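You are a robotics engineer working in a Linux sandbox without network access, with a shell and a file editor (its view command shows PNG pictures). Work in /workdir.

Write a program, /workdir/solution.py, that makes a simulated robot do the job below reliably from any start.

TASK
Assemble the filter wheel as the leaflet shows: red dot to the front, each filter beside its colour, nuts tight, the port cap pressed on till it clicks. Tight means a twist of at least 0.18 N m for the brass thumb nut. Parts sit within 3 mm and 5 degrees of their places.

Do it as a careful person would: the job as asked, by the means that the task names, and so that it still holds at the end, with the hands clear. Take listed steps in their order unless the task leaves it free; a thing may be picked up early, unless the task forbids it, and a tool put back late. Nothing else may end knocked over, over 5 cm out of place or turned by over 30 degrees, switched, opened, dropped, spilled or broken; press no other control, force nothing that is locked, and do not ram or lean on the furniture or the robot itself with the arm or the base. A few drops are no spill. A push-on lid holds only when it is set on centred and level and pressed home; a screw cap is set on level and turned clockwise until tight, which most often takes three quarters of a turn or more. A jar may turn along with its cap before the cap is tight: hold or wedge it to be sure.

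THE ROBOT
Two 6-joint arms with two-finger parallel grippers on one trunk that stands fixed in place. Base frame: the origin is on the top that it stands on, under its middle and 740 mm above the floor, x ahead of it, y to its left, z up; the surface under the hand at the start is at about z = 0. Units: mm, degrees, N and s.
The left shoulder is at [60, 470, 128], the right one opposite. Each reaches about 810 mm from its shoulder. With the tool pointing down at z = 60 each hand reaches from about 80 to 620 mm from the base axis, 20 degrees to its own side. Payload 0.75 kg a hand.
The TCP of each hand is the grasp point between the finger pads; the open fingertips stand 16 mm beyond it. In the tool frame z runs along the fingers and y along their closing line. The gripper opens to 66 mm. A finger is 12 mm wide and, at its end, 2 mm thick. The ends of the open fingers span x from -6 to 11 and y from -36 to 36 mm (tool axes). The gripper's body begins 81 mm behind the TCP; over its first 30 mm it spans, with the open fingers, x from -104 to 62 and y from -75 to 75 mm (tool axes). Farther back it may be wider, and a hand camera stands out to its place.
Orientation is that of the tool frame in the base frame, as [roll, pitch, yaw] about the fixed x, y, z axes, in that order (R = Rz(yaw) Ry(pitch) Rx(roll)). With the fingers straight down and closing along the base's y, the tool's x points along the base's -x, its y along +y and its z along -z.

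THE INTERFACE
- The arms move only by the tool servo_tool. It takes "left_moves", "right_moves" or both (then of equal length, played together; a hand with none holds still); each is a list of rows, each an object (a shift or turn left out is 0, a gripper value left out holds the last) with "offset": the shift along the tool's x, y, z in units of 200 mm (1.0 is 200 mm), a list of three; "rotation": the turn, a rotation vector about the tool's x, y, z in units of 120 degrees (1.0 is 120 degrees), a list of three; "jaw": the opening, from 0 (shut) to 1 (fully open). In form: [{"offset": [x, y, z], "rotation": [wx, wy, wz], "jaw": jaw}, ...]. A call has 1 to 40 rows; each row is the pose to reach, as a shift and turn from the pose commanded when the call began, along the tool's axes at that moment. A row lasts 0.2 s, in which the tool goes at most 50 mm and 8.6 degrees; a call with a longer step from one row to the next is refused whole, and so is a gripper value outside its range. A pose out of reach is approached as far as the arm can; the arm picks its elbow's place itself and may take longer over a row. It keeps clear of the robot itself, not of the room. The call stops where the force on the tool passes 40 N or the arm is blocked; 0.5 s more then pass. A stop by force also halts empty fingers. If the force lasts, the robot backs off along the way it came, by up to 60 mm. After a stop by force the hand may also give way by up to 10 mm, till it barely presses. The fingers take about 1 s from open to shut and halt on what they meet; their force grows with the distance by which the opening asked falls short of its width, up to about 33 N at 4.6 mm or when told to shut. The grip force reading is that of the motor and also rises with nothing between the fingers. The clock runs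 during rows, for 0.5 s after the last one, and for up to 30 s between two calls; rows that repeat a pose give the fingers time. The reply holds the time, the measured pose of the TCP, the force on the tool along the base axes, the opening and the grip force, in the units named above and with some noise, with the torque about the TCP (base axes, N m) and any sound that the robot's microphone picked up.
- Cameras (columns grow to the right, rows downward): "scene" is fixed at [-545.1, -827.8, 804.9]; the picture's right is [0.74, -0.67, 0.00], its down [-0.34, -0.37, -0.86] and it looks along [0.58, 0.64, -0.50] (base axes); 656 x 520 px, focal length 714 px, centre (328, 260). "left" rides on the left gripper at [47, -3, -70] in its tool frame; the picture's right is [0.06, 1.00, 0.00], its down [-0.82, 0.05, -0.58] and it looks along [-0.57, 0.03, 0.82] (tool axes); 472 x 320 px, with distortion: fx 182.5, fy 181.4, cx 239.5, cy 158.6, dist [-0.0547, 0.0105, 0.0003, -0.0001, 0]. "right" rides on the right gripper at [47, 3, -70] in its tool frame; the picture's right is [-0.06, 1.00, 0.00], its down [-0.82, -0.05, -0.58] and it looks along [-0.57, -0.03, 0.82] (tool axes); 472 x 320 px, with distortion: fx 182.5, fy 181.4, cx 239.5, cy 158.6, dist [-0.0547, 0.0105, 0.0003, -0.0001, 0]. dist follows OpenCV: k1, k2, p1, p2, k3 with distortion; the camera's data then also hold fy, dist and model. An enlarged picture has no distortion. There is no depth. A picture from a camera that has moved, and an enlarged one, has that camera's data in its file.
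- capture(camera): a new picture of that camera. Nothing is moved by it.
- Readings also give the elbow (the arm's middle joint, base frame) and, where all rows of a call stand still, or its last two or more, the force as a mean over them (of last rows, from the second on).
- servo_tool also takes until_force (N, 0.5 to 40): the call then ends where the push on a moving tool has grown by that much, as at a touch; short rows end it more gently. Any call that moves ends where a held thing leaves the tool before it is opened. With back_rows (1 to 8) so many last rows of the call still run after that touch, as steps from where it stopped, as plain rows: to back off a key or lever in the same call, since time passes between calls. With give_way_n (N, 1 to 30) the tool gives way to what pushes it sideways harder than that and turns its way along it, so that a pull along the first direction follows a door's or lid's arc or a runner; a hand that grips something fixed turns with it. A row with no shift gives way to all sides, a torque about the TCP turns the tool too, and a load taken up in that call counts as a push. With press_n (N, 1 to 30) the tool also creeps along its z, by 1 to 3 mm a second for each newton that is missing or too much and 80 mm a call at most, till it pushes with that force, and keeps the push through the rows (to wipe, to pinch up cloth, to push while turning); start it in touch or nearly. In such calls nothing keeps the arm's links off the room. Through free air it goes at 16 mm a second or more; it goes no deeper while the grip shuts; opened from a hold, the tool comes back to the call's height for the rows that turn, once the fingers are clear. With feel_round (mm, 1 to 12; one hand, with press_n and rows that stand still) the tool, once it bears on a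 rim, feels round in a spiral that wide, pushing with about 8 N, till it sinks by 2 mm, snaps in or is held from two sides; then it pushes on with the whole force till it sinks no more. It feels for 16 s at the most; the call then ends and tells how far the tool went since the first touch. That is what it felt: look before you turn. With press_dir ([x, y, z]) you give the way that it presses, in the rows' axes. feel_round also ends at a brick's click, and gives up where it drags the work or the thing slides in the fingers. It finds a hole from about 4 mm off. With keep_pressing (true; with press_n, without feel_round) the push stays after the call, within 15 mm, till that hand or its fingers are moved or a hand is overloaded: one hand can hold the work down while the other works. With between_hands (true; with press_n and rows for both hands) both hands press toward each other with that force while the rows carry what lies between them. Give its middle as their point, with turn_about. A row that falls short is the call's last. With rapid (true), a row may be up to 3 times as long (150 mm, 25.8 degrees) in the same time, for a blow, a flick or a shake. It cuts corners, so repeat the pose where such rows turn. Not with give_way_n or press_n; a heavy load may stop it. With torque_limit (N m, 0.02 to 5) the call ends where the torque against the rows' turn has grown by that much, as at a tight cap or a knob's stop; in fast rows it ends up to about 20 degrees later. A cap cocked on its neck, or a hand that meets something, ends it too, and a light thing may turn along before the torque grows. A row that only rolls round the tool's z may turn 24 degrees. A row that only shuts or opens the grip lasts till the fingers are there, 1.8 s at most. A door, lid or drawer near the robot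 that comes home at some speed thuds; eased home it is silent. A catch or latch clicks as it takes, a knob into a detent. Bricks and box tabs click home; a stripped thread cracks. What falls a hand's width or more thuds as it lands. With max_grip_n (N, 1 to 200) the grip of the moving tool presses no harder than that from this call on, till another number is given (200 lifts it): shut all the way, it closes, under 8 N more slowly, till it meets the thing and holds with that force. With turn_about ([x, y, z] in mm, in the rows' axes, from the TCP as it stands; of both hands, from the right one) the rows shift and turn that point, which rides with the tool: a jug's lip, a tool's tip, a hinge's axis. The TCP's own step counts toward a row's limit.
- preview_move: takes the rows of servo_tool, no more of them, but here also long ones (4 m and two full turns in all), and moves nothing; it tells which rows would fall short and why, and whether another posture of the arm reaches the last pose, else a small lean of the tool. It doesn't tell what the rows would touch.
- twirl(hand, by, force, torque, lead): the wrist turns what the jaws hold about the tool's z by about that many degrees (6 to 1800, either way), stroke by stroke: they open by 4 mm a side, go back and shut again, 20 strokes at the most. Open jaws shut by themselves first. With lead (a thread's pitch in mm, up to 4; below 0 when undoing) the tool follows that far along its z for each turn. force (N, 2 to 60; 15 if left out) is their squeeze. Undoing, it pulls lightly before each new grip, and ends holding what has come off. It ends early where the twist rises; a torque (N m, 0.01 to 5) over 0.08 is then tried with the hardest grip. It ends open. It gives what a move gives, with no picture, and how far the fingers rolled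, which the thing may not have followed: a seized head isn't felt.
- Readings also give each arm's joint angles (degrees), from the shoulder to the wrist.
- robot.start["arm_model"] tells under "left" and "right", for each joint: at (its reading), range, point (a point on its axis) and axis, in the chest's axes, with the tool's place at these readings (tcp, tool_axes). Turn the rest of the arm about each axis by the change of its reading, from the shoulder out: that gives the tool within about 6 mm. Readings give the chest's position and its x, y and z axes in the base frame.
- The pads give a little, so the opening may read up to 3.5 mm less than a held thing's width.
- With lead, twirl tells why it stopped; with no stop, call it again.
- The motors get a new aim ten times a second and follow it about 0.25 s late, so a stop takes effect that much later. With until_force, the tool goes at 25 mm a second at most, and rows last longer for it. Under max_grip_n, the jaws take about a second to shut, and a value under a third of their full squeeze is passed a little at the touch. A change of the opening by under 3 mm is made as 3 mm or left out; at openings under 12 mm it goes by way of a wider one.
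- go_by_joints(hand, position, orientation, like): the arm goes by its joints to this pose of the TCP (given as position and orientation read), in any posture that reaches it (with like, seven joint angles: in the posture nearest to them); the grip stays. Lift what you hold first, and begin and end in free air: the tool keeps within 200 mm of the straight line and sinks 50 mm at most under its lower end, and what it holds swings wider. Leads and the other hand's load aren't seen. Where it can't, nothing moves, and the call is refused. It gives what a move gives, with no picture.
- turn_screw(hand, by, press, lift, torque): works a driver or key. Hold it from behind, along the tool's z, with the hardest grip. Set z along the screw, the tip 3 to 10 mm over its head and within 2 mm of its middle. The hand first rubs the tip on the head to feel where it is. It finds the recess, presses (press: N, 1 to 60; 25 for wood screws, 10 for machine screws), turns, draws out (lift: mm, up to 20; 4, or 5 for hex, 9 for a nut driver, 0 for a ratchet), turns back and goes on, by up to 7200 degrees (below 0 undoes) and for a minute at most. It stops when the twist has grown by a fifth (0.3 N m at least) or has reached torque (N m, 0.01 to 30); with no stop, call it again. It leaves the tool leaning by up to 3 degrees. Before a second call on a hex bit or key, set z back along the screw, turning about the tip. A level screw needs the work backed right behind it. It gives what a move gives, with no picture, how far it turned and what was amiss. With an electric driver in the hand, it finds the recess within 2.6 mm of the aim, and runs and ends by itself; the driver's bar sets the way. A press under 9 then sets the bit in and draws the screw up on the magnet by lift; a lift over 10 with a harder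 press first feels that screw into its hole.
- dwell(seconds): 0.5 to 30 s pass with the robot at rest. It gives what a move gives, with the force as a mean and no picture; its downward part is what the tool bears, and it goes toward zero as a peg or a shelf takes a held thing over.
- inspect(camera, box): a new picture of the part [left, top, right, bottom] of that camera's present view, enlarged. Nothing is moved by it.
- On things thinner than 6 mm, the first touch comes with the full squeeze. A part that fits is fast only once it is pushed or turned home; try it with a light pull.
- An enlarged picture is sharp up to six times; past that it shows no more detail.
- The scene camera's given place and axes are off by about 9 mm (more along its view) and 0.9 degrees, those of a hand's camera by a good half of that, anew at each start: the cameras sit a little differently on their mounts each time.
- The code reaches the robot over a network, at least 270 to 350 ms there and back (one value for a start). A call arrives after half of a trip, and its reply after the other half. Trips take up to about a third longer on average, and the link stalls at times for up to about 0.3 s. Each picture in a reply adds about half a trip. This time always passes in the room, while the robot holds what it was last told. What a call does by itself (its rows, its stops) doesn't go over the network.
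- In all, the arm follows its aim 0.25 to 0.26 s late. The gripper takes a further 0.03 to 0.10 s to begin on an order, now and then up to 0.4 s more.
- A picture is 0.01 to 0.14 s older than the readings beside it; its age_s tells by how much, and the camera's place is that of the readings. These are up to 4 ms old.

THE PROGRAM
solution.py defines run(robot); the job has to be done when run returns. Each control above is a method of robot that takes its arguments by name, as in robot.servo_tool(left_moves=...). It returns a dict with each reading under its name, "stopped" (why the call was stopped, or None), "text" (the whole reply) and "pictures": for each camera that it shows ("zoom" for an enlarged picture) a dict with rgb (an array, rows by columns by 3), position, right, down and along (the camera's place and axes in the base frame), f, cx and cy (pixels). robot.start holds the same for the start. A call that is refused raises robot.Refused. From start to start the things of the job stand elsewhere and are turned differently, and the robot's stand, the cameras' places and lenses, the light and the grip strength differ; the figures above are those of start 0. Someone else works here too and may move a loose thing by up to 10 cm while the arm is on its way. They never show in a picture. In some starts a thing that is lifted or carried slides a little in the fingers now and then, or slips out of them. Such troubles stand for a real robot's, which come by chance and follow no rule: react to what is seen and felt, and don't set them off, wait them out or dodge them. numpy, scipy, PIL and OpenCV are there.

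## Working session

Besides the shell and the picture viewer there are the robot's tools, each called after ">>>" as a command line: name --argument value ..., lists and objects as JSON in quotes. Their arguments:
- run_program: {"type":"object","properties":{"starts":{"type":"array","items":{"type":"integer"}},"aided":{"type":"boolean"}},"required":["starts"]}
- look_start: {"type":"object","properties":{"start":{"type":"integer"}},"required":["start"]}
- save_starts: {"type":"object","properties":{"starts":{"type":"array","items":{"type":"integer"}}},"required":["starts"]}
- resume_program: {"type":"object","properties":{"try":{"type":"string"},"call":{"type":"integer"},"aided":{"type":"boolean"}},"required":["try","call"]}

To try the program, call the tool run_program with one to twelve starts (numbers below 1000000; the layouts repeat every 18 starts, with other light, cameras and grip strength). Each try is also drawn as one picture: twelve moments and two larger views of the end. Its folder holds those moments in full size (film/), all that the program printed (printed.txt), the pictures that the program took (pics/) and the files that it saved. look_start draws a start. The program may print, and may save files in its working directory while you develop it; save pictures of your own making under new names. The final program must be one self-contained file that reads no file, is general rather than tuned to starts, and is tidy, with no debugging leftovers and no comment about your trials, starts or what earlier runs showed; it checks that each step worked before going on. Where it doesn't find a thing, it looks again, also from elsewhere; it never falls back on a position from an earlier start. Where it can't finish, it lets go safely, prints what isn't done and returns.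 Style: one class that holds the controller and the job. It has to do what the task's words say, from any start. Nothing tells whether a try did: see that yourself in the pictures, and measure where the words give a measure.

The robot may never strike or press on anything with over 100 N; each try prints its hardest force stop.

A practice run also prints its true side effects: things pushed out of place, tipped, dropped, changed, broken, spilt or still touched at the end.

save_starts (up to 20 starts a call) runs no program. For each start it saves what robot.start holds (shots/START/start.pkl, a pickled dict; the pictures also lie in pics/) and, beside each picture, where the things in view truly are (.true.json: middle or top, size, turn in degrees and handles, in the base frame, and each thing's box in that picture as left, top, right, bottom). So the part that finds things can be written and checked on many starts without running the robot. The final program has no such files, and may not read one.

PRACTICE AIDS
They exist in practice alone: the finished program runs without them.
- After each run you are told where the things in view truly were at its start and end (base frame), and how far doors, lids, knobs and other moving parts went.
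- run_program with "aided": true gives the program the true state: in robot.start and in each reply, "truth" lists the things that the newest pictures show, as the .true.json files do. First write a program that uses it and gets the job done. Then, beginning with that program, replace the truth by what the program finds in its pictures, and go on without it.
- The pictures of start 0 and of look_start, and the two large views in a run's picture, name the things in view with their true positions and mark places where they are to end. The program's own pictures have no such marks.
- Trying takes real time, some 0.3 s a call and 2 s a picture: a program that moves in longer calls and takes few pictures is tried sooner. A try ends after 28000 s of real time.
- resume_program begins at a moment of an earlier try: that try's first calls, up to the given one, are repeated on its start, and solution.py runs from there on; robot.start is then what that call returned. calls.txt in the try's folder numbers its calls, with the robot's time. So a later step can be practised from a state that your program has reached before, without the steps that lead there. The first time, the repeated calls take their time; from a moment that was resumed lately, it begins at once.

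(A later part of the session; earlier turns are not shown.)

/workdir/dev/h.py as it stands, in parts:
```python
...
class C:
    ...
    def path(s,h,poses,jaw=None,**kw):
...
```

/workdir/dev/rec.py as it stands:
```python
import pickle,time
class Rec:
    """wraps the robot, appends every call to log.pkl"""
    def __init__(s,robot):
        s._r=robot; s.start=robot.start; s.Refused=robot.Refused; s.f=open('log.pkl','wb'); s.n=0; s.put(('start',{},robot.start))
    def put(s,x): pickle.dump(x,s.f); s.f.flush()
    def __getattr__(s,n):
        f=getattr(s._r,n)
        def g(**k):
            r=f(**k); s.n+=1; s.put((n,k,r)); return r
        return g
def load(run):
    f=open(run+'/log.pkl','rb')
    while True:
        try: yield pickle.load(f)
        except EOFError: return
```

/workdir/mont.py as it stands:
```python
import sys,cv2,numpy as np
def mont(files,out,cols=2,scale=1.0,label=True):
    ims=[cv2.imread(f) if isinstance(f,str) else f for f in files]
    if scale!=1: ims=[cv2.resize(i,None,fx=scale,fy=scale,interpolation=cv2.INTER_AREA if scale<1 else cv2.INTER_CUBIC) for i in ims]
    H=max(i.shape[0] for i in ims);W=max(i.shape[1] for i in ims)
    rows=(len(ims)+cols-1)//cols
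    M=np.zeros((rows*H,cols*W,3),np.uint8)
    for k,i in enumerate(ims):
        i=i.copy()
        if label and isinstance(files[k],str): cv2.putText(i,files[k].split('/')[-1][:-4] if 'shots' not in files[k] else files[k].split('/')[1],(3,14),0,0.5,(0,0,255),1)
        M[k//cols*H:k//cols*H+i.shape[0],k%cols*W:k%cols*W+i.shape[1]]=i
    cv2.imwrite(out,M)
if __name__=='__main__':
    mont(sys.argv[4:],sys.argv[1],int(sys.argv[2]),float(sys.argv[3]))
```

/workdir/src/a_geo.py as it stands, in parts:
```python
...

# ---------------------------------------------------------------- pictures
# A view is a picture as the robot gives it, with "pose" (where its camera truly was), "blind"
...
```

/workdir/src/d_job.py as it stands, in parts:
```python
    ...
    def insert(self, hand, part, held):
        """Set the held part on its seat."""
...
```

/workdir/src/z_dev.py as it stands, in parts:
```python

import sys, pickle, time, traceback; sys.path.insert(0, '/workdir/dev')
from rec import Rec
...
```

>>> run_program --starts '[112,114]'

```text
start 112: the program ran to its end; ended at 424 s after 225 calls; force stops 0; side effects: none; picture: runs/014_start112/film.png
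truly, at the start (base frame, mm): thrust bush middle [400.0, -164.0, 5.0], turned 132.0 degrees; pocket wheel middle [225.0, -92.0, 11.0], turned -43.0 degrees; red filter cell middle [442.0, -47.0, 8.0], turned 81.0 degrees; orange filter cell middle [339.0, -368.0, 8.0], turned 153.0 degrees; yellow filter cell middle [121.0, -221.0, 8.0], turned -130.0 degrees; green filter cell middle [355.0, -42.0, 8.0], turned 26.0 degrees; teal filter cell middle [369.0, -264.0, 8.0], turned 15.0 degrees; blue filter cell middle [201.0, -248.0, 8.0], turned -100.0 degrees; purple filter cell middle [169.0, 29.0, 8.0], turned 88.0 degrees; grey filter cell middle [371.0, 166.0, 8.0], turned 161.0 degrees; clear wheel cover middle [235.0, 269.0, 13.0], turned -93.0 degrees; brass thumb nut middle [425.0, 166.0, 7.0], turned -38.0 degrees; brass thumb nut middle [358.0, 293.0, 7.0], turned -61.0 degrees; brass thumb nut middle [454.0, 348.0, 7.0], turned -116.0 degrees; port cap middle [370.0, 360.0, 6.0], turned -59.0 degrees; filter wheel leaflet middle [599.0, 75.0, 133.0], turned -90.0 degrees
truly, at the end (base frame, mm): pocket wheel middle [305.0, 75.0, 47.0], turned -86.0 degrees; red filter cell middle [264.0, 72.0, 46.0], turned 105.0 degrees; orange filter cell middle [300.0, -289.0, 8.0], turned 158.0 degrees; yellow filter cell middle [121.0, -221.0, 8.0], turned -130.0 degrees; green filter cell middle [355.0, -42.0, 8.0], turned 26.0 degrees; teal filter cell middle [369.0, -264.0, 8.0], turned 15.0 degrees; blue filter cell middle [201.0, -248.0, 8.0], turned -100.0 degrees; purple filter cell middle [169.0, 29.0, 8.0], turned 88.0 degrees; grey filter cell middle [371.0, 166.0, 8.0], turned 161.0 degrees; clear wheel cover middle [235.0, 269.0, 13.0], turned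 -93.0 degrees; brass thumb nut middle [425.0, 166.0, 7.0], turned -38.0 degrees; brass thumb nut middle [454.0, 348.0, 7.0], turned -116.0 degrees; port cap middle [370.0, 360.0, 6.0], turned -59.0 degrees; beam splitter head middle [310.0, 425.0, 21.0], turned -90.0 degrees; screen clip middle [225.0, 420.0, 13.0], turned -90.0 degrees; beam splitter head middle [310.0, 505.0, 21.0], turned -90.0 degrees
ll(part)
                     ~~~~~~~~~^^^^^^
  File "solution.py", line 1119, in install
    held = self.pick(hand, part, lying, grip)
  File "solution.py", line 1002, in pick
    raise RuntimeError(f"the fingers have not got the {part.name}")
RuntimeError: the fingers have not got the orange cell

3 cpu 17

start 114: the program ran to its end; ended at 849 s after 450 calls; force stops 0; side effects: none; picture: runs/014_start114/film.png
truly, at the start (base frame, mm): thrust bush middle [318.0, -403.0, 5.0], turned 159.0 degrees; pocket wheel middle [289.0, -253.0, 11.0], turned -165.0 degrees; red filter cell middle [446.0, -291.0, 8.0], turned -171.0 degrees; orange filter cell middle [87.0, -238.0, 8.0], turned -10.0 degrees; yellow filter cell middle [400.0, -288.0, 8.0], turned -179.0 degrees; green filter cell middle [271.0, -395.0, 8.0], turned 148.0 degrees; teal filter cell middle [87.0, -161.0, 8.0], turned 173.0 degrees; blue filter cell middle [442.0, -105.0, 8.0], turned 37.0 degrees; purple filter cell middle [432.0, -28.0, 8.0], turned 21.0 degrees; grey filter cell middle [170.0, -137.0, 8.0], turned -96.0 degrees; clear wheel cover middle [167.0, 178.0, 13.0], turned -105.0 degrees; brass thumb nut middle [415.0, 72.0, 7.0], turned 13.0 degrees; brass thumb nut middle [363.0, 154.0, 7.0], turned -117.0 degrees; brass thumb nut middle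 [349.0, 269.0, 7.0], turned -104.0 degrees; port cap middle [447.0, 173.0, 6.0], turned -63.0 degrees; beam splitter head middle [310.0, 405.0, 21.0], turned -90.0 degrees
truly, at the end (base frame, mm): pocket wheel middle [305.0, -25.0, 47.0], turned -96.0 degrees; red filter cell middle [263.0, -21.0, 46.0], turned -104.0 degrees; orange filter cell middle [272.0, -51.0, 46.0], turned 44.0 degrees; yellow filter cell middle [300.0, -67.0, 46.0], turned 145.0 degrees; green filter cell middle [331.0, -58.0, 46.0], turned -168.0 degrees; teal filter cell middle [347.0, -30.0, 46.0], turned 95.0 degrees; blue filter cell middle [337.0, 1.0, 46.0], turned 119.0 degrees; purple filter cell middle [309.0, 16.0, 46.0], turned -40.0 degrees; grey filter cell middle [278.0, 7.0, 46.0], turned -165.0 degrees; clear wheel cover middle [169.0, 179.0, 13.0], turned -104.0 degrees; brass thumb nut middle [415.0, 72.0, 7.0], turned 13.0 degrees; brass thumb nut middle [363.0, 154.0, 7.0], turned -117.0 degrees; brass thumb nut middle [349.0, 269.0, 7.0], turned -104.0 degrees; port cap middle [447.0, 173.0, 6.0], turned -63.0 degrees; screen clip middle [225.0, 320.0, 13.0], turned -90.0 degrees; beam splitter head middle [310.0, 325.0, 21.0], turned -90.0 degrees
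~~~~~^^^^^^^^^^^^^^^^^^^^^^^^^^^^^
  File "solution.py", line 618, in servo
    raise RuntimeError(f"the {hand} arm was stopped: {self.reading['stopped']}")
RuntimeError: the left arm was stopped: stopped in row 4 (left hand): the held thing left the tool; the commanded pose is now the measured one

10 cpu 23
```

```bash
cd /workdir && wc -l src/*.py; cut -c1-150 runs/014_start114/dbg.txt | grep -v '^ ' | awk 'NR<75 || NR>165'; tail -22 runs/014_start112/dbg.txt | head -12
```

```text
  434 src/a_geo.py
   34 src/b_parts.py
  332 src/c_ctl.py
  351 src/d_job.py
   23 src/z_dev.py
 1174 total
[82 t149] ==== bush
[86 t154] examine bush [ 328. -406.] 0.93 0.96 [ 325.8  -405.83   -0.7 ] 0.00
[89 t160] arrive [-0.72  0.2  -0.89  0.07 -0.07 -0.11]
[90 t161] gripped 21.10
[95 t170] held 0.97 [ 0.36 -0.07 -0.16 -0.03  0.05 -0.  ] [ 2.71 -0.12 19.33]
[96 t170] carrier base 0.89 [-0.04 -0.03 -0.17  0.11  0.    0.05]
[97 t173] line [-0.04 -0.11  0.    1.02 -0.79 -0.19] 8.60
[98 t176] line [-0.28 -0.26  0.   -0.06 -0.15 -0.09] 0.26
[99 t180] line [-0.18 -0.56  0.   -0.15 -0.1   0.11] 0.28
[100 t183] line [-0.27 -0.74  0.   -0.13 -0.11  0.11] 0.48
[101 t187] line [ 0.63 -0.13  0.    0.1  -0.36  0.11] 0.60
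[102 t190] line [ 0.42  0.75  0.    0.31 -0.13  0.1 ] 0.37
[103 t194] line [-0.19 -0.27  0.   -0.11 -0.    0.1 ] 0.20
[104 t195] entered [-0.51  0.07  1.82  0.04  0.18  0.1 ] [-1.1, -1.7, 4.8]
[105 t199] seated [-0.59  0.07  1.04  0.15  0.07 -0.07] [-1.5, -2.2, 11.3] 
[110 t204] check 0.81 [-0.02  0.12  0.02 -0.02  0.27  0.  ]
[110 t204] ==== wheel
[116 t213] examine wheel [ 294. -254.] 0.45 0.93 [ 296.44 -254.63   -0.33] -74.36
[123 t226] arrive [ 0.4  -0.32 -0.6   0.12  0.24  0.25]
[124 t228] gripped 25.40
[129 t236] held 0.90 [ 0.11  0.14 -0.29  0.05  0.06  0.19] [ 2.25 -0.13 28.31]
[130 t236] carrier base 0.00 [0. 0. 0. 0. 0. 0.]
[131 t239] line [-0.11  0.69  0.    0.98 -0.47  0.1 ] 8.68
[132 t243] line [-0.23  0.35  0.    0.03  0.03  0.2 ] 2.02
[133 t246] line [ 0.1  -0.1   0.    0.01 -0.02  0.1 ] 2.82
[134 t248] entered [ 0.04  0.    2.48 -0.15  0.24  0.01] [-2.9, -3.3, 0.8]
[135 t251] seated [-0.16 -0.3   0.73 -0.39  0.24 -0.11] [-0.3, 1.1, 6.4] 
[140 t256] check 0.94 [-0.03  0.33 -0.36  0.05  0.03  0.04]
[140 t256] ==== red cell
[146 t265] examine red cell [ 454. -292.] 0.98 0.94 [ 453.22 -291.68   -1.94] 0.00
[149 t271] arrive [ 0.22  0.35 -0.06 -0.14  0.11  0.21]
[150 t272] gripped 23.80
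[155 t280] held 0.78 [-0.35 -0.08 -0.05 -0.23  2.2   0.  ] [ 2.5  -0.19 24.11]
[156 t280] carrier wheel 0.85 [-0.12  0.05  0.34  0.02 -0.1   0.13]
[157 t283] line [ 0.3   0.47  0.    1.12 -0.57 -0.05] 9.09
[158 t287] line [-0.36  0.59  0.    0.03  0.16  0.05] 1.81
[159 t290] line [-0.66  0.59  0.    0.07  0.26  0.05] 1.84
[160 t294] line [ 0.34 -0.3   0.   -0.16 -0.09  0.25] 1.85
[161 t297] line [-0.96 -0.01  0.   -0.12  0.33  0.15] 1.87
[162 t300] line [-0.46 -0.11  0.   -0.15  0.24  0.25] 1.84
[163 t304] line [ 0.12  0.05  0.   -0.17  0.03  0.45] 1.38
[164 t306] entered [-0.82  0.63  0.08 -0.13 -0.45  0.31] [1.0, 0.3, 2.0]
[165 t308] seated [-2.01  0.93  1.58 -0.26 -0.96  0.4 ] [-0.1, 2.1, 11.0] 
[170 t313] check 0.44 [ 0.2   0.37  1.42 -0.31 -3.98 -0.  ]
[170 t313] ==== orange cell
[175 t321] examine orange cell [  94. -242.] no colour
[180 t329] examine orange cell [ 280. -242.] no colour
[186 t341] examine orange cell [532. 598.] no colour
[222 t418] examine orange cell [  62. -190.] 0.98 0.99 [  62.9  -188.24    0.29] 0.00
[225 t424] arrive [ 0.07  0.51 -0.43 -0.25 -0.16  0.28]
[226 t426] gripped 24.20
[231 t434] held 0.81 [-0.23 -0.31  0.03  0.09  0.81 -0.  ] [ 2.55 -0.   23.36]
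[232 t434] carrier wheel 0.89 [-1.61  1.   -0.16  0.01 -0.02 -2.87]
[233 t436] line [ 1.02  0.9   0.    1.14 -0.83 -0.45] 8.67
[234 t440] line [ 0.46  1.16  0.    0.29  0.05 -0.24] 2.22
[235 t443] line [-0.23  0.19  0.   -0.05  0.23 -0.23] 2.59
[236 t445] entered [ 0.07  0.21  3.33 -0.05  0.2  -0.17] [-0.9, -4.1, 0.4]
[237 t447] seated [-1.12 -0.06  1.4   0.13 -0.21 -0.23] [-1.8, -3.3, 8.5] 
[242 t452] check 0.86 [ 0.38  0.72  0.15 -0.83  0.4   0.  ]
[242 t452] ==== yellow cell
[248 t461] examine yellow cell [ 408. -290.] 0.98 1.00 [ 406.73 -289.16   -1.25] 0.00
[251 t466] arrive [ 0.1   1.45  0.31 -0.1   0.1  -0.09]
[252 t468] gripped 24.20
[257 t475] held 0.85 [ 0.28  0.12 -0.26 -1.71  1.16  0.  ] [ 2.1  -0.19 23.93]
[258 t475] carrier wheel 0.90 [-0.37 -0.01 -0.38  0.02  0.05 -0.95]
[259 t478] line [ 0.48 -0.07  0.    0.86 -0.57 -0.15] 8.14
[260 t482] line [-0.83 -1.24  0.   -0.19  0.38 -0.04] 3.23
[261 t485] line [-0.36 -0.09  0.    0.09  0.28  0.15] 2.69
[262 t489] line [-0.28 -0.21  0.    0.08  0.29  0.45] 2.49
[263 t490] entered [ 0.24 -0.28  2.69  0.37 -0.08  0.4 ] [-1.2, -1.7, 1.1]
[264 t492] seated [-0.28  0.09  1.24  0.04 -0.36  0.45] [0.5, -0.9, 10.4] 
[269 t497] check 0.94 [-0.17  0.42  0.09 -0.15 -0.03  0.  ]
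[269 t497] ==== green cell
[275 t506] examine green cell [ 280. -398.] 0.97 0.91 [ 278.84 -397.62   -1.11] 0.00

[203 t381] line [ 0.38  1.98  0.   -1.01 -0.66 -0.01] 10.87
[204 t384] line [ 0.6  -0.97  0.   -0.16  0.18  0.08] 1.34
[205 t388] line [ 0.5  -0.67  0.   -0.07  0.29  0.27] 1.34
[206 t391] line [-0.2   0.41  0.    0.3   0.43  0.16] 1.38
[207 t395] line [ 0.02 -0.12  0.    0.08  0.29  0.27] 1.70
[208 t396] entered [-0.54  0.34 -0.01 -0.34 -0.21  0.29] [-1.1, 1.2, 0.4]
[209 t398] seated [-2.37  0.16  0.95 -0.42 -0.52  0.35] [0.5, -1.0, 9.1] 
[214 t404] check 0.43 [-0.8  -2.08 -2.   -5.97  3.05 -0.01]
[214 t404] ==== orange cell
[221 t416] examine orange cell [ 344. -362.] 0.98 1.00 [ 343.94 -362.51   -0.35] 0.00
[224 t422] arrive [-1.1   0.73  0.84 -0.07 -0.11  0.03]
[225 t423] gripped 0.00
```

```bash
cd /workdir && cut -c1-130 runs/014_start114/dbg.txt | grep -E 'examine|check|entered|seated|carrier|free|held' | tail -36; grep -E 'examine|check|entered|seated|carrier|free|held' runs/014_start112/dbg.txt | cut -c1-130; P=runs/014_start114/pics; Q=runs/014_start112/pics; python3 mont.py /tmp/m.png 4 0.85 $P/155_zoom.png $P/156_zoom.png $P/170_zoom.png $P/175_right.png $P/129_zoom.png $P/130_*.png $Q/214_zoom.png $(ls $P/*zoom.png | tail -1); tail -12 runs/014_start114/calls.txt | cut -c1-150
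```

```text
[264 t492] seated [-0.28  0.09  1.24  0.04 -0.36  0.45] [0.5, -0.9, 10.4] 
[269 t497] check 0.94 [-0.17  0.42  0.09 -0.15 -0.03  0.  ]
[275 t506] examine green cell [ 280. -398.] 0.97 0.91 [ 278.84 -397.62   -1.11] 0.00
[284 t522] held 0.86 [-0.02 -0.09  0.1  -0.16 -0.09  0.  ] [ 2.75 -0.19 22.58]
[285 t522] carrier wheel 0.90 [-0.3   0.13  0.05 -0.04 -0.05 -0.04]
[291 t540] entered [ 0.32 -0.31  2.49  0.05  0.07 -0.57] [0.6, 0.7, 2.0]
[292 t542] seated [-0.14 -0.19  1.77  0.05 -0.01 -0.93] [3.5, 3.2, 12.9] 
[297 t547] check 0.81 [-0.2  -0.34 -0.5   0.31 -1.05 -0.  ]
[303 t556] examine teal cell [  92. -164.] 0.88 0.78 [  92.84 -163.11    0.13] 0.00
[312 t571] held 0.62 [ 0.09  1.6  -5.28 -1.36 -1.3  -0.  ] [ 0.91 -0.35 28.3 ]
[313 t571] carrier wheel 0.86 [-0.17  0.07 -0.01 -0.02  0.09 -0.06]
[323 t604] entered [ 0.25 -0.34  0.94  0.04  0.01 -0.31] [-1.8, -2.7, 1.1]
[324 t605] seated [-0.31 -0.19  1.18  0.02 -0.28 -0.4 ] [-2.8, -4.7, 1.6] 
[329 t610] check 0.87 [ 1.28 -0.31  0.06 -1.68  1.53  0.  ]
[335 t618] examine blue cell [ 448. -106.] 0.97 0.98 [ 448.   -104.54   -1.33] -0.00
[344 t634] held 0.88 [ 0.05  0.01  0.11 -0.08 -0.03  0.  ] [ 2.51 -0.14 24.  ]
[345 t634] carrier wheel 0.84 [ 0.53 -0.89 -0.15 -0.03  0.07 -1.42]
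[357 t673] entered [-1.2  -0.4   1.71 -0.11 -0.41  0.03] [-4.0, -5.3, 1.0]
[358 t675] seated [-1.9  -1.12  1.57  0.08 -0.42 -0.12] [3.3, 5.8, 11.9] 
[363 t680] check 0.52 [ 1.06  1.27  2.03  8.12 -5.43  0.  ]
[370 t693] examine purple cell [440. -30.] 0.97 0.96 [437.12 -28.35  -1.41] -0.00
[383 t717] held 0.70 [ 0.33  0.06 -2.43 -0.59 -0.08  0.  ] [ 1.18 -0.16 24.59]
[384 t717] carrier wheel 0.80 [-2.21 -0.1   0.07  0.03  0.11  3.28]
[395 t752] entered [-0.71  0.6   1.69  0.06  0.03  0.4 ] [-5.3, -10.6, -0.7]
[396 t754] seated [-2.11  0.25 -0.71 -0.15 -0.26  0.45] [2.7, 2.9, 11.2] 
[401 t760] check 0.65 [ 1.84  2.04  0.52  9.71 -6.49 -0.  ]
[407 t770] examine grey cell [ 178. -140.] 0.59 0.67 [ 176.59 -139.22    0.61] 0.00
[416 t785] held 0.66 [ 0.18  0.1  -0.86 -1.91 -0.26 -0.  ] [ 2.57 -0.13 24.66]
[417 t785] carrier wheel 0.89 [ 1.71  1.44 -0.17  0.02 -0.01 -3.17]
[425 t810] entered [ 0.23 -0.23  3.91  0.38  0.17  0.19] [-3.9, -6.4, -1.0]
[426 t811] seated [-0.86  0.13  0.75  0.16 -0.22  0.25] [2.5, 3.2, 8.6] 
[431 t817] check 0.91 [ 0.23  0.77  0.02 -0.22  0.36  0.  ]
[438 t830] examine cover [132. 190.] 0.94 0.35 [133.18 186.75   2.64] 168.76
[444 t838] examine cover [174. 176.] 0.93 0.85 [171.2  177.41  -0.49] -14.38
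    held = self.pick(hand, part, lying, grip)
RuntimeError: the left arm was stopped: stopped in row 4 (left hand): the held thing left the tool; the commanded pose is now the 
[86 t164] examine bush [ 402. -158.] 0.87 0.95 [ 402.01 -157.61   -0.04] -0.00
[92 t175] free 1.12 [136.51  -8.91  18.65]
[95 t182] held 0.77 [-0.1   0.04  0.33  0.26  0.24  0.  ] [ 3.2   0.02 18.32]
[107 t205] examine bush [136. -12.] 0.90 0.96 [135.61 -10.4    0.52] -0.00
[118 t223] held 1.00 [ 0.44  0.55  0.1   0.08 -0.27 -0.  ] [ 4.43  0.26 19.46]
[119 t223] carrier base 0.85 [-0.18 -0.12  0.11 -0.02  0.04 -0.07]
[124 t238] entered [ 0.09  0.29  2.28  0.42 -0.01  0.37] [-1.4, 2.2, 1.6]
[125 t242] seated [-0.45  0.37 -1.43  0.41  0.21  0.67] [-1.8, 3.6, 15.3] 
[130 t247] check 0.75 [-0.   -0.14  0.41  0.22  0.08 -0.  ]
[136 t258] examine wheel [226. -90.] 0.49 0.95 [225.68 -88.43   0.29] 47.78
[147 t277] held 0.88 [ 0.42  0.4   0.02  0.47 -0.07  0.06] [ 1.71  0.26 25.08]
[148 t277] carrier base 0.79 [-0.1   0.05  0.13 -0.03 -0.07 -0.04]
[154 t296] entered [-0.27 -0.    0.4   0.26 -0.03 -0.14] [-0.1, -0.1, 0.9]
[155 t299] seated [-0.08  0.27  0.55  0.52 -0.18 -0.04] [0.9, 0.0, 12.6] 
[160 t304] check 0.93 [ 0.17 -0.22 -0.12 -0.15  0.09 -0.2 ]
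[167 t318] examine red cell [442. -40.] 0.97 0.95 [442.6  -39.29  -0.77] -0.00
[173 t329] free 0.68 [269.14 -45.68  21.99]
[178 t337] held 0.96 [-0.09 -0.03  0.41  0.14 -0.08  0.  ] [ 2.67  0.02 21.57]
[190 t360] examine red cell [268. -48.] 0.97 0.96 [267.04 -47.73  -0.34] -0.00
[201 t378] held 0.80 [ 0.39  0.62  0.41  0.12 -0.05  0.  ] [ 3.72  0.23 24.37]
[202 t378] carrier wheel 0.88 [-0.13 -0.25  0.21  0.04  0.    0.05]
[208 t396] entered [-0.54  0.34 -0.01 -0.34 -0.21  0.29] [-1.1, 1.2, 0.4]
[209 t398] seated [-2.37  0.16  0.95 -0.42 -0.52  0.35] [0.5, -1.0, 9.1] 
[214 t404] check 0.43 [-0.8  -2.08 -2.   -5.97  3.05 -0.01]
[221 t416] examine orange cell [ 344. -362.] 0.98 1.00 [ 343.94 -362.51   -0.35] 0.00
    held = self.pick(hand, part, lying, grip)
439 833.0 s servo_tool
440 834.5 s servo_tool
441 835.9 s servo_tool
442 837.5 s servo_tool
443 837.9 s capture
444 838.4 s capture
445 840.7 s servo_tool
446 842.4 s servo_tool
447 844.0 s servo_tool
448 845.4 s servo_tool
449 847.0 s servo_tool
450 849.1 s servo_tool[ WARN:0@0.010] global loadsave.cpp:275 findDecoder imread_('runs/014_start114/pics/155_zoom.png'): can't open/read file: check file path/integrity
[ WARN:0@0.010] global loadsave.cpp:275 findDecoder imread_('runs/014_start114/pics/156_zoom.png'): can't open/read file: check file path/integrity
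[ WARN:0@0.010] global loadsave.cpp:275 findDecoder imread_('runs/014_start114/pics/170_zoom.png'): can't open/read file: check file path/integrity
[ WARN:0@0.010] global loadsave.cpp:275 findDecoder imread_('runs/014_start114/pics/175_right.png'): can't open/read file: check file path/integrity
[ WARN:0@0.010] global loadsave.cpp:275 findDecoder imread_('runs/014_start114/pics/129_zoom.png'): can't open/read file: check file path/integrity
[ WARN:0@0.010] global loadsave.cpp:275 findDecoder imread_('runs/014_start114/pics/130_*.png'): can't open/read file: check file path/integrity
[ WARN:0@0.010] global loadsave.cpp:275 findDecoder imread_('runs/014_start112/pics/214_zoom.png'): can't open/read file: check file path/integrity
Traceback (most recent call last):
  File "/workdir/mont.py", line 14, in <module>
    mont(sys.argv[4:],sys.argv[1],int(sys.argv[2]),float(sys.argv[3]))
    ~~~~^^^^^^^^^^^^^^^^^^^^^^^^^^^^^^^^^^^^^^^^^^^^^^^^^^^^^^^^^^^^^^
  File "/workdir/mont.py", line 4, in mont
    if scale!=1: ims=[cv2.resize(i,None,fx=scale,fy=scale,interpolation=cv2.INTER_AREA if scale<1 else cv2.INTER_CUBIC) for i in ims]
                      ~~~~~~~~~~^^^^^^^^^^^^^^^^^^^^^^^^^^^^^^^^^^^^^^^^^^^^^^^^^^^^^^^^^^^^^^^^^^^^^^^^^^^^^^^^^^^^^^^
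cv2.error: OpenCV(4.12.0) /io/opencv/modules/imgproc/src/resize.cpp:4208: error: (-215:Assertion failed) !ssize.empty() in function 'resize'
```

View /tmp/m.png

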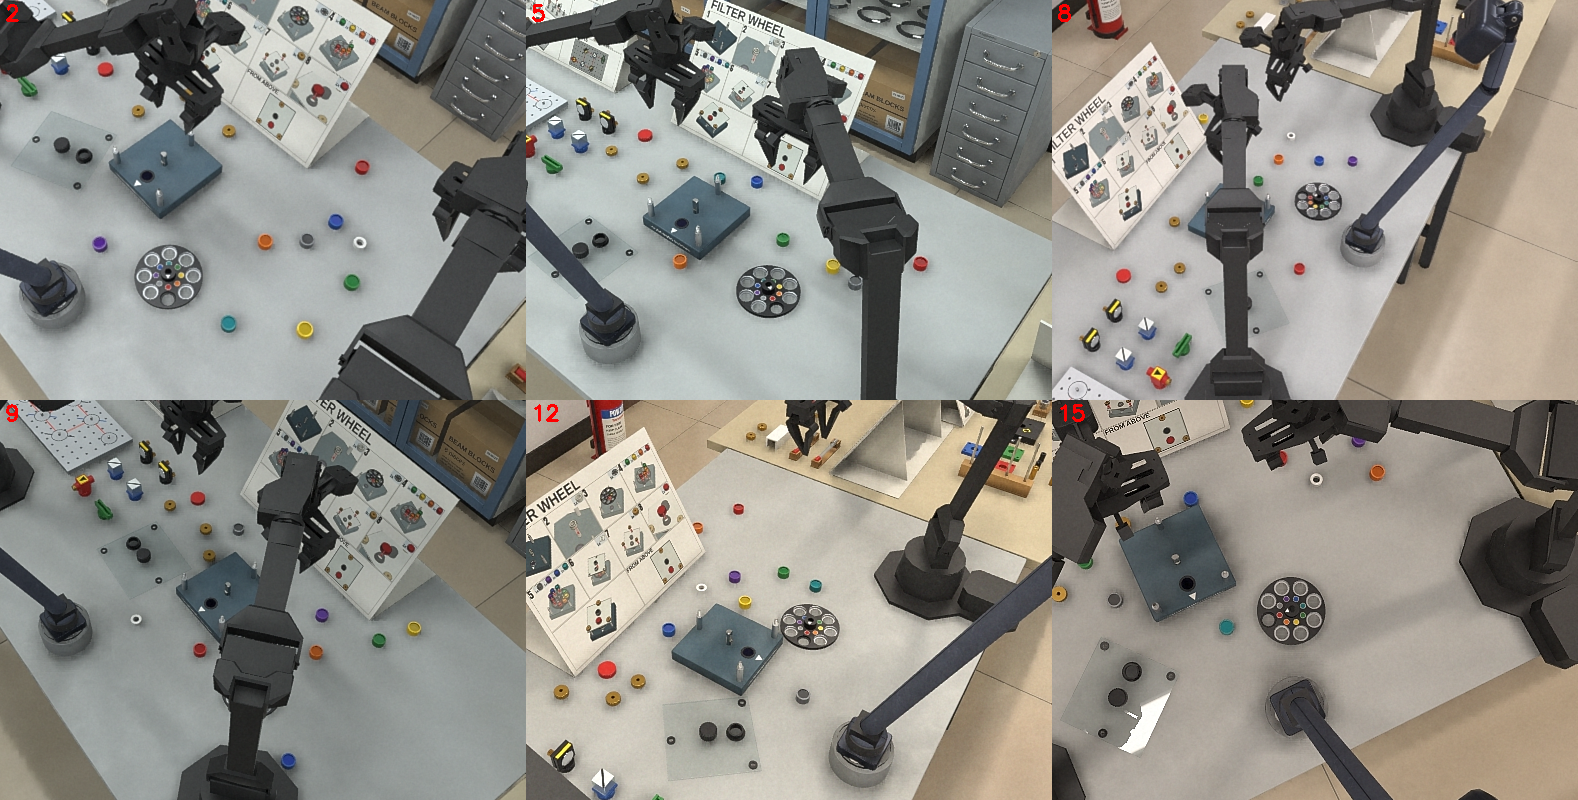

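```bash
cd /workdir && cat > dev/show.py <<'E'
"""show.py cols scale run:call,call ..."""
import sys,glob,cv2,os,numpy as np; sys.path[:0]=['/workdir/dev','/workdir']
from rec import load; from mont import mont
ims=[]
if os.path.exists('/tmp/m.png'): os.remove('/tmp/m.png')
for a in sys.argv[3:]:
    run,cs=a.split(':'); run=glob.glob(f'/workdir/runs/{run}*')[0] if '_' not in run else glob.glob('/workdir/runs/'+run.replace('_','_start'))[0]; cs=[int(c) for c in cs.split(',')]; got={}
    for c in cs:
        f=sorted(glob.glob(f'{run}/fit_{c}_*.png'))
        if f: got[c]=cv2.imread(f[-1])
    if len(got)<len(cs):
      for n,(name,k,r) in enumerate(load(run)):
        if n in cs and n not in got and r.get('pictures'): got[n]=next(iter(r['pictures'].values()))['rgb'][...,::-1].copy()
        if n>=max(cs): break
    for c in cs:
        if c in got: cv2.putText(got[c],f'{run[-3:]}:{c}',(3,14),0,.5,(0,0,255),1); ims.append(got[c])
mont(ims,'/tmp/m.png',int(sys.argv[1]),float(sys.argv[2]))
E
python3 dev/show.py 4 0.85 014_114:155,156,170,175,312,363,444 014_112:214; python3 - <<'E'
import sys; sys.path.insert(0,'/workdir/dev')
from rec import load
for n,(name,k,r) in enumerate(load('/workdir/runs/014_start114')):
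    if n>=447: print(n,r['text'][:420],r['left_finger_gap'],r['left_position'])
E
```

```text
447 clock: 844.0
left_position: [176.6, 180.8, 29.6]
left_orientation: [178.9, -1.6, 162.0]
left_ft_force: [-0.8, -0.6, 2.8]
left_ft_torque: [0.18, -0.02, -0.05]
left_finger_gap: 46.0
left_gripper_force: 0.1
left_joint angles: [67.7, 5.4, 0.0, 124.3, 0.7, 52.2, 49.1]
left_elbow: [92.9, 388.8, 420.8]
right_position: [247.1, -423.2, 226.0]
right_orientation: [175.4, -2.3, -179.0]
right_ft_force: [3.5, 1.0, 2.3]
right_ft_to 46.0 [176.6, 180.8, 29.6]
448 clock: 845.4
left_position: [176.5, 181.2, 28.8]
left_orientation: [178.7, -1.8, 162.0]
left_ft_force: [-0.1, -1.1, 5.1]
left_mean force: [-0.09, -0.74, 3.62]
left_ft_torque: [0.15, 0.16, 0.02]
left_finger_gap: 29.2
left_gripper_force: 21.3
left_joint angles: [67.7, 5.6, 0.0, 124.3, 0.7, 52.2, 49.2]
left_elbow: [94.1, 388.2, 421.0]
right_position: [247.1, -423.2, 226.0]
right_orientation: [175.4, -2.3, -179.0]
right_ 29.2 [176.5, 181.2, 28.8]
449 clock: 847.0
left_position: [176.6, 181.6, 47.5]
left_orientation: [178.4, -2.1, 162.0]
left_ft_force: [0.6, -0.1, -5.8]
left_ft_torque: [-0.19, -0.01, 0.03]
left_finger_gap: 29.2
left_gripper_force: 21.2
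left_joint angles: [67.7, 3.5, 0.0, 122.6, 0.7, 56.6, 49.2]
left_elbow: [89.9, 398.1, 423.8]
right_position: [247.1, -423.2, 226.0]
right_orientation: [175.4, -2.3, -179.0]
right_ft_force: [4.0, 1.4, 1.3]
right_ft_t 29.2 [176.6, 181.6, 47.5]
450 clock: 849.1
left_position: [176.5, 181.3, 113.8]
left_orientation: [178.6, -1.9, 162.0]
left_ft_force: [1.3, -3.4, 1.3]
left_ft_torque: [0.11, 0.01, -0.02]
left_finger_gap: 0.0
left_gripper_force: 16.8
left_joint angles: [67.7, -3.1, 0.0, 116.1, 0.6, 69.3, 49.4]
left_elbow: [75.8, 430.2, 431.0]
right_position: [247.1, -423.1, 226.1]
right_orientation: [175.4, -2.3, -179.0]
right_ft_force: [-1.4, 0.1, -1.2]
right_ft_ 0.0 [176.5, 181.3, 113.8]
```

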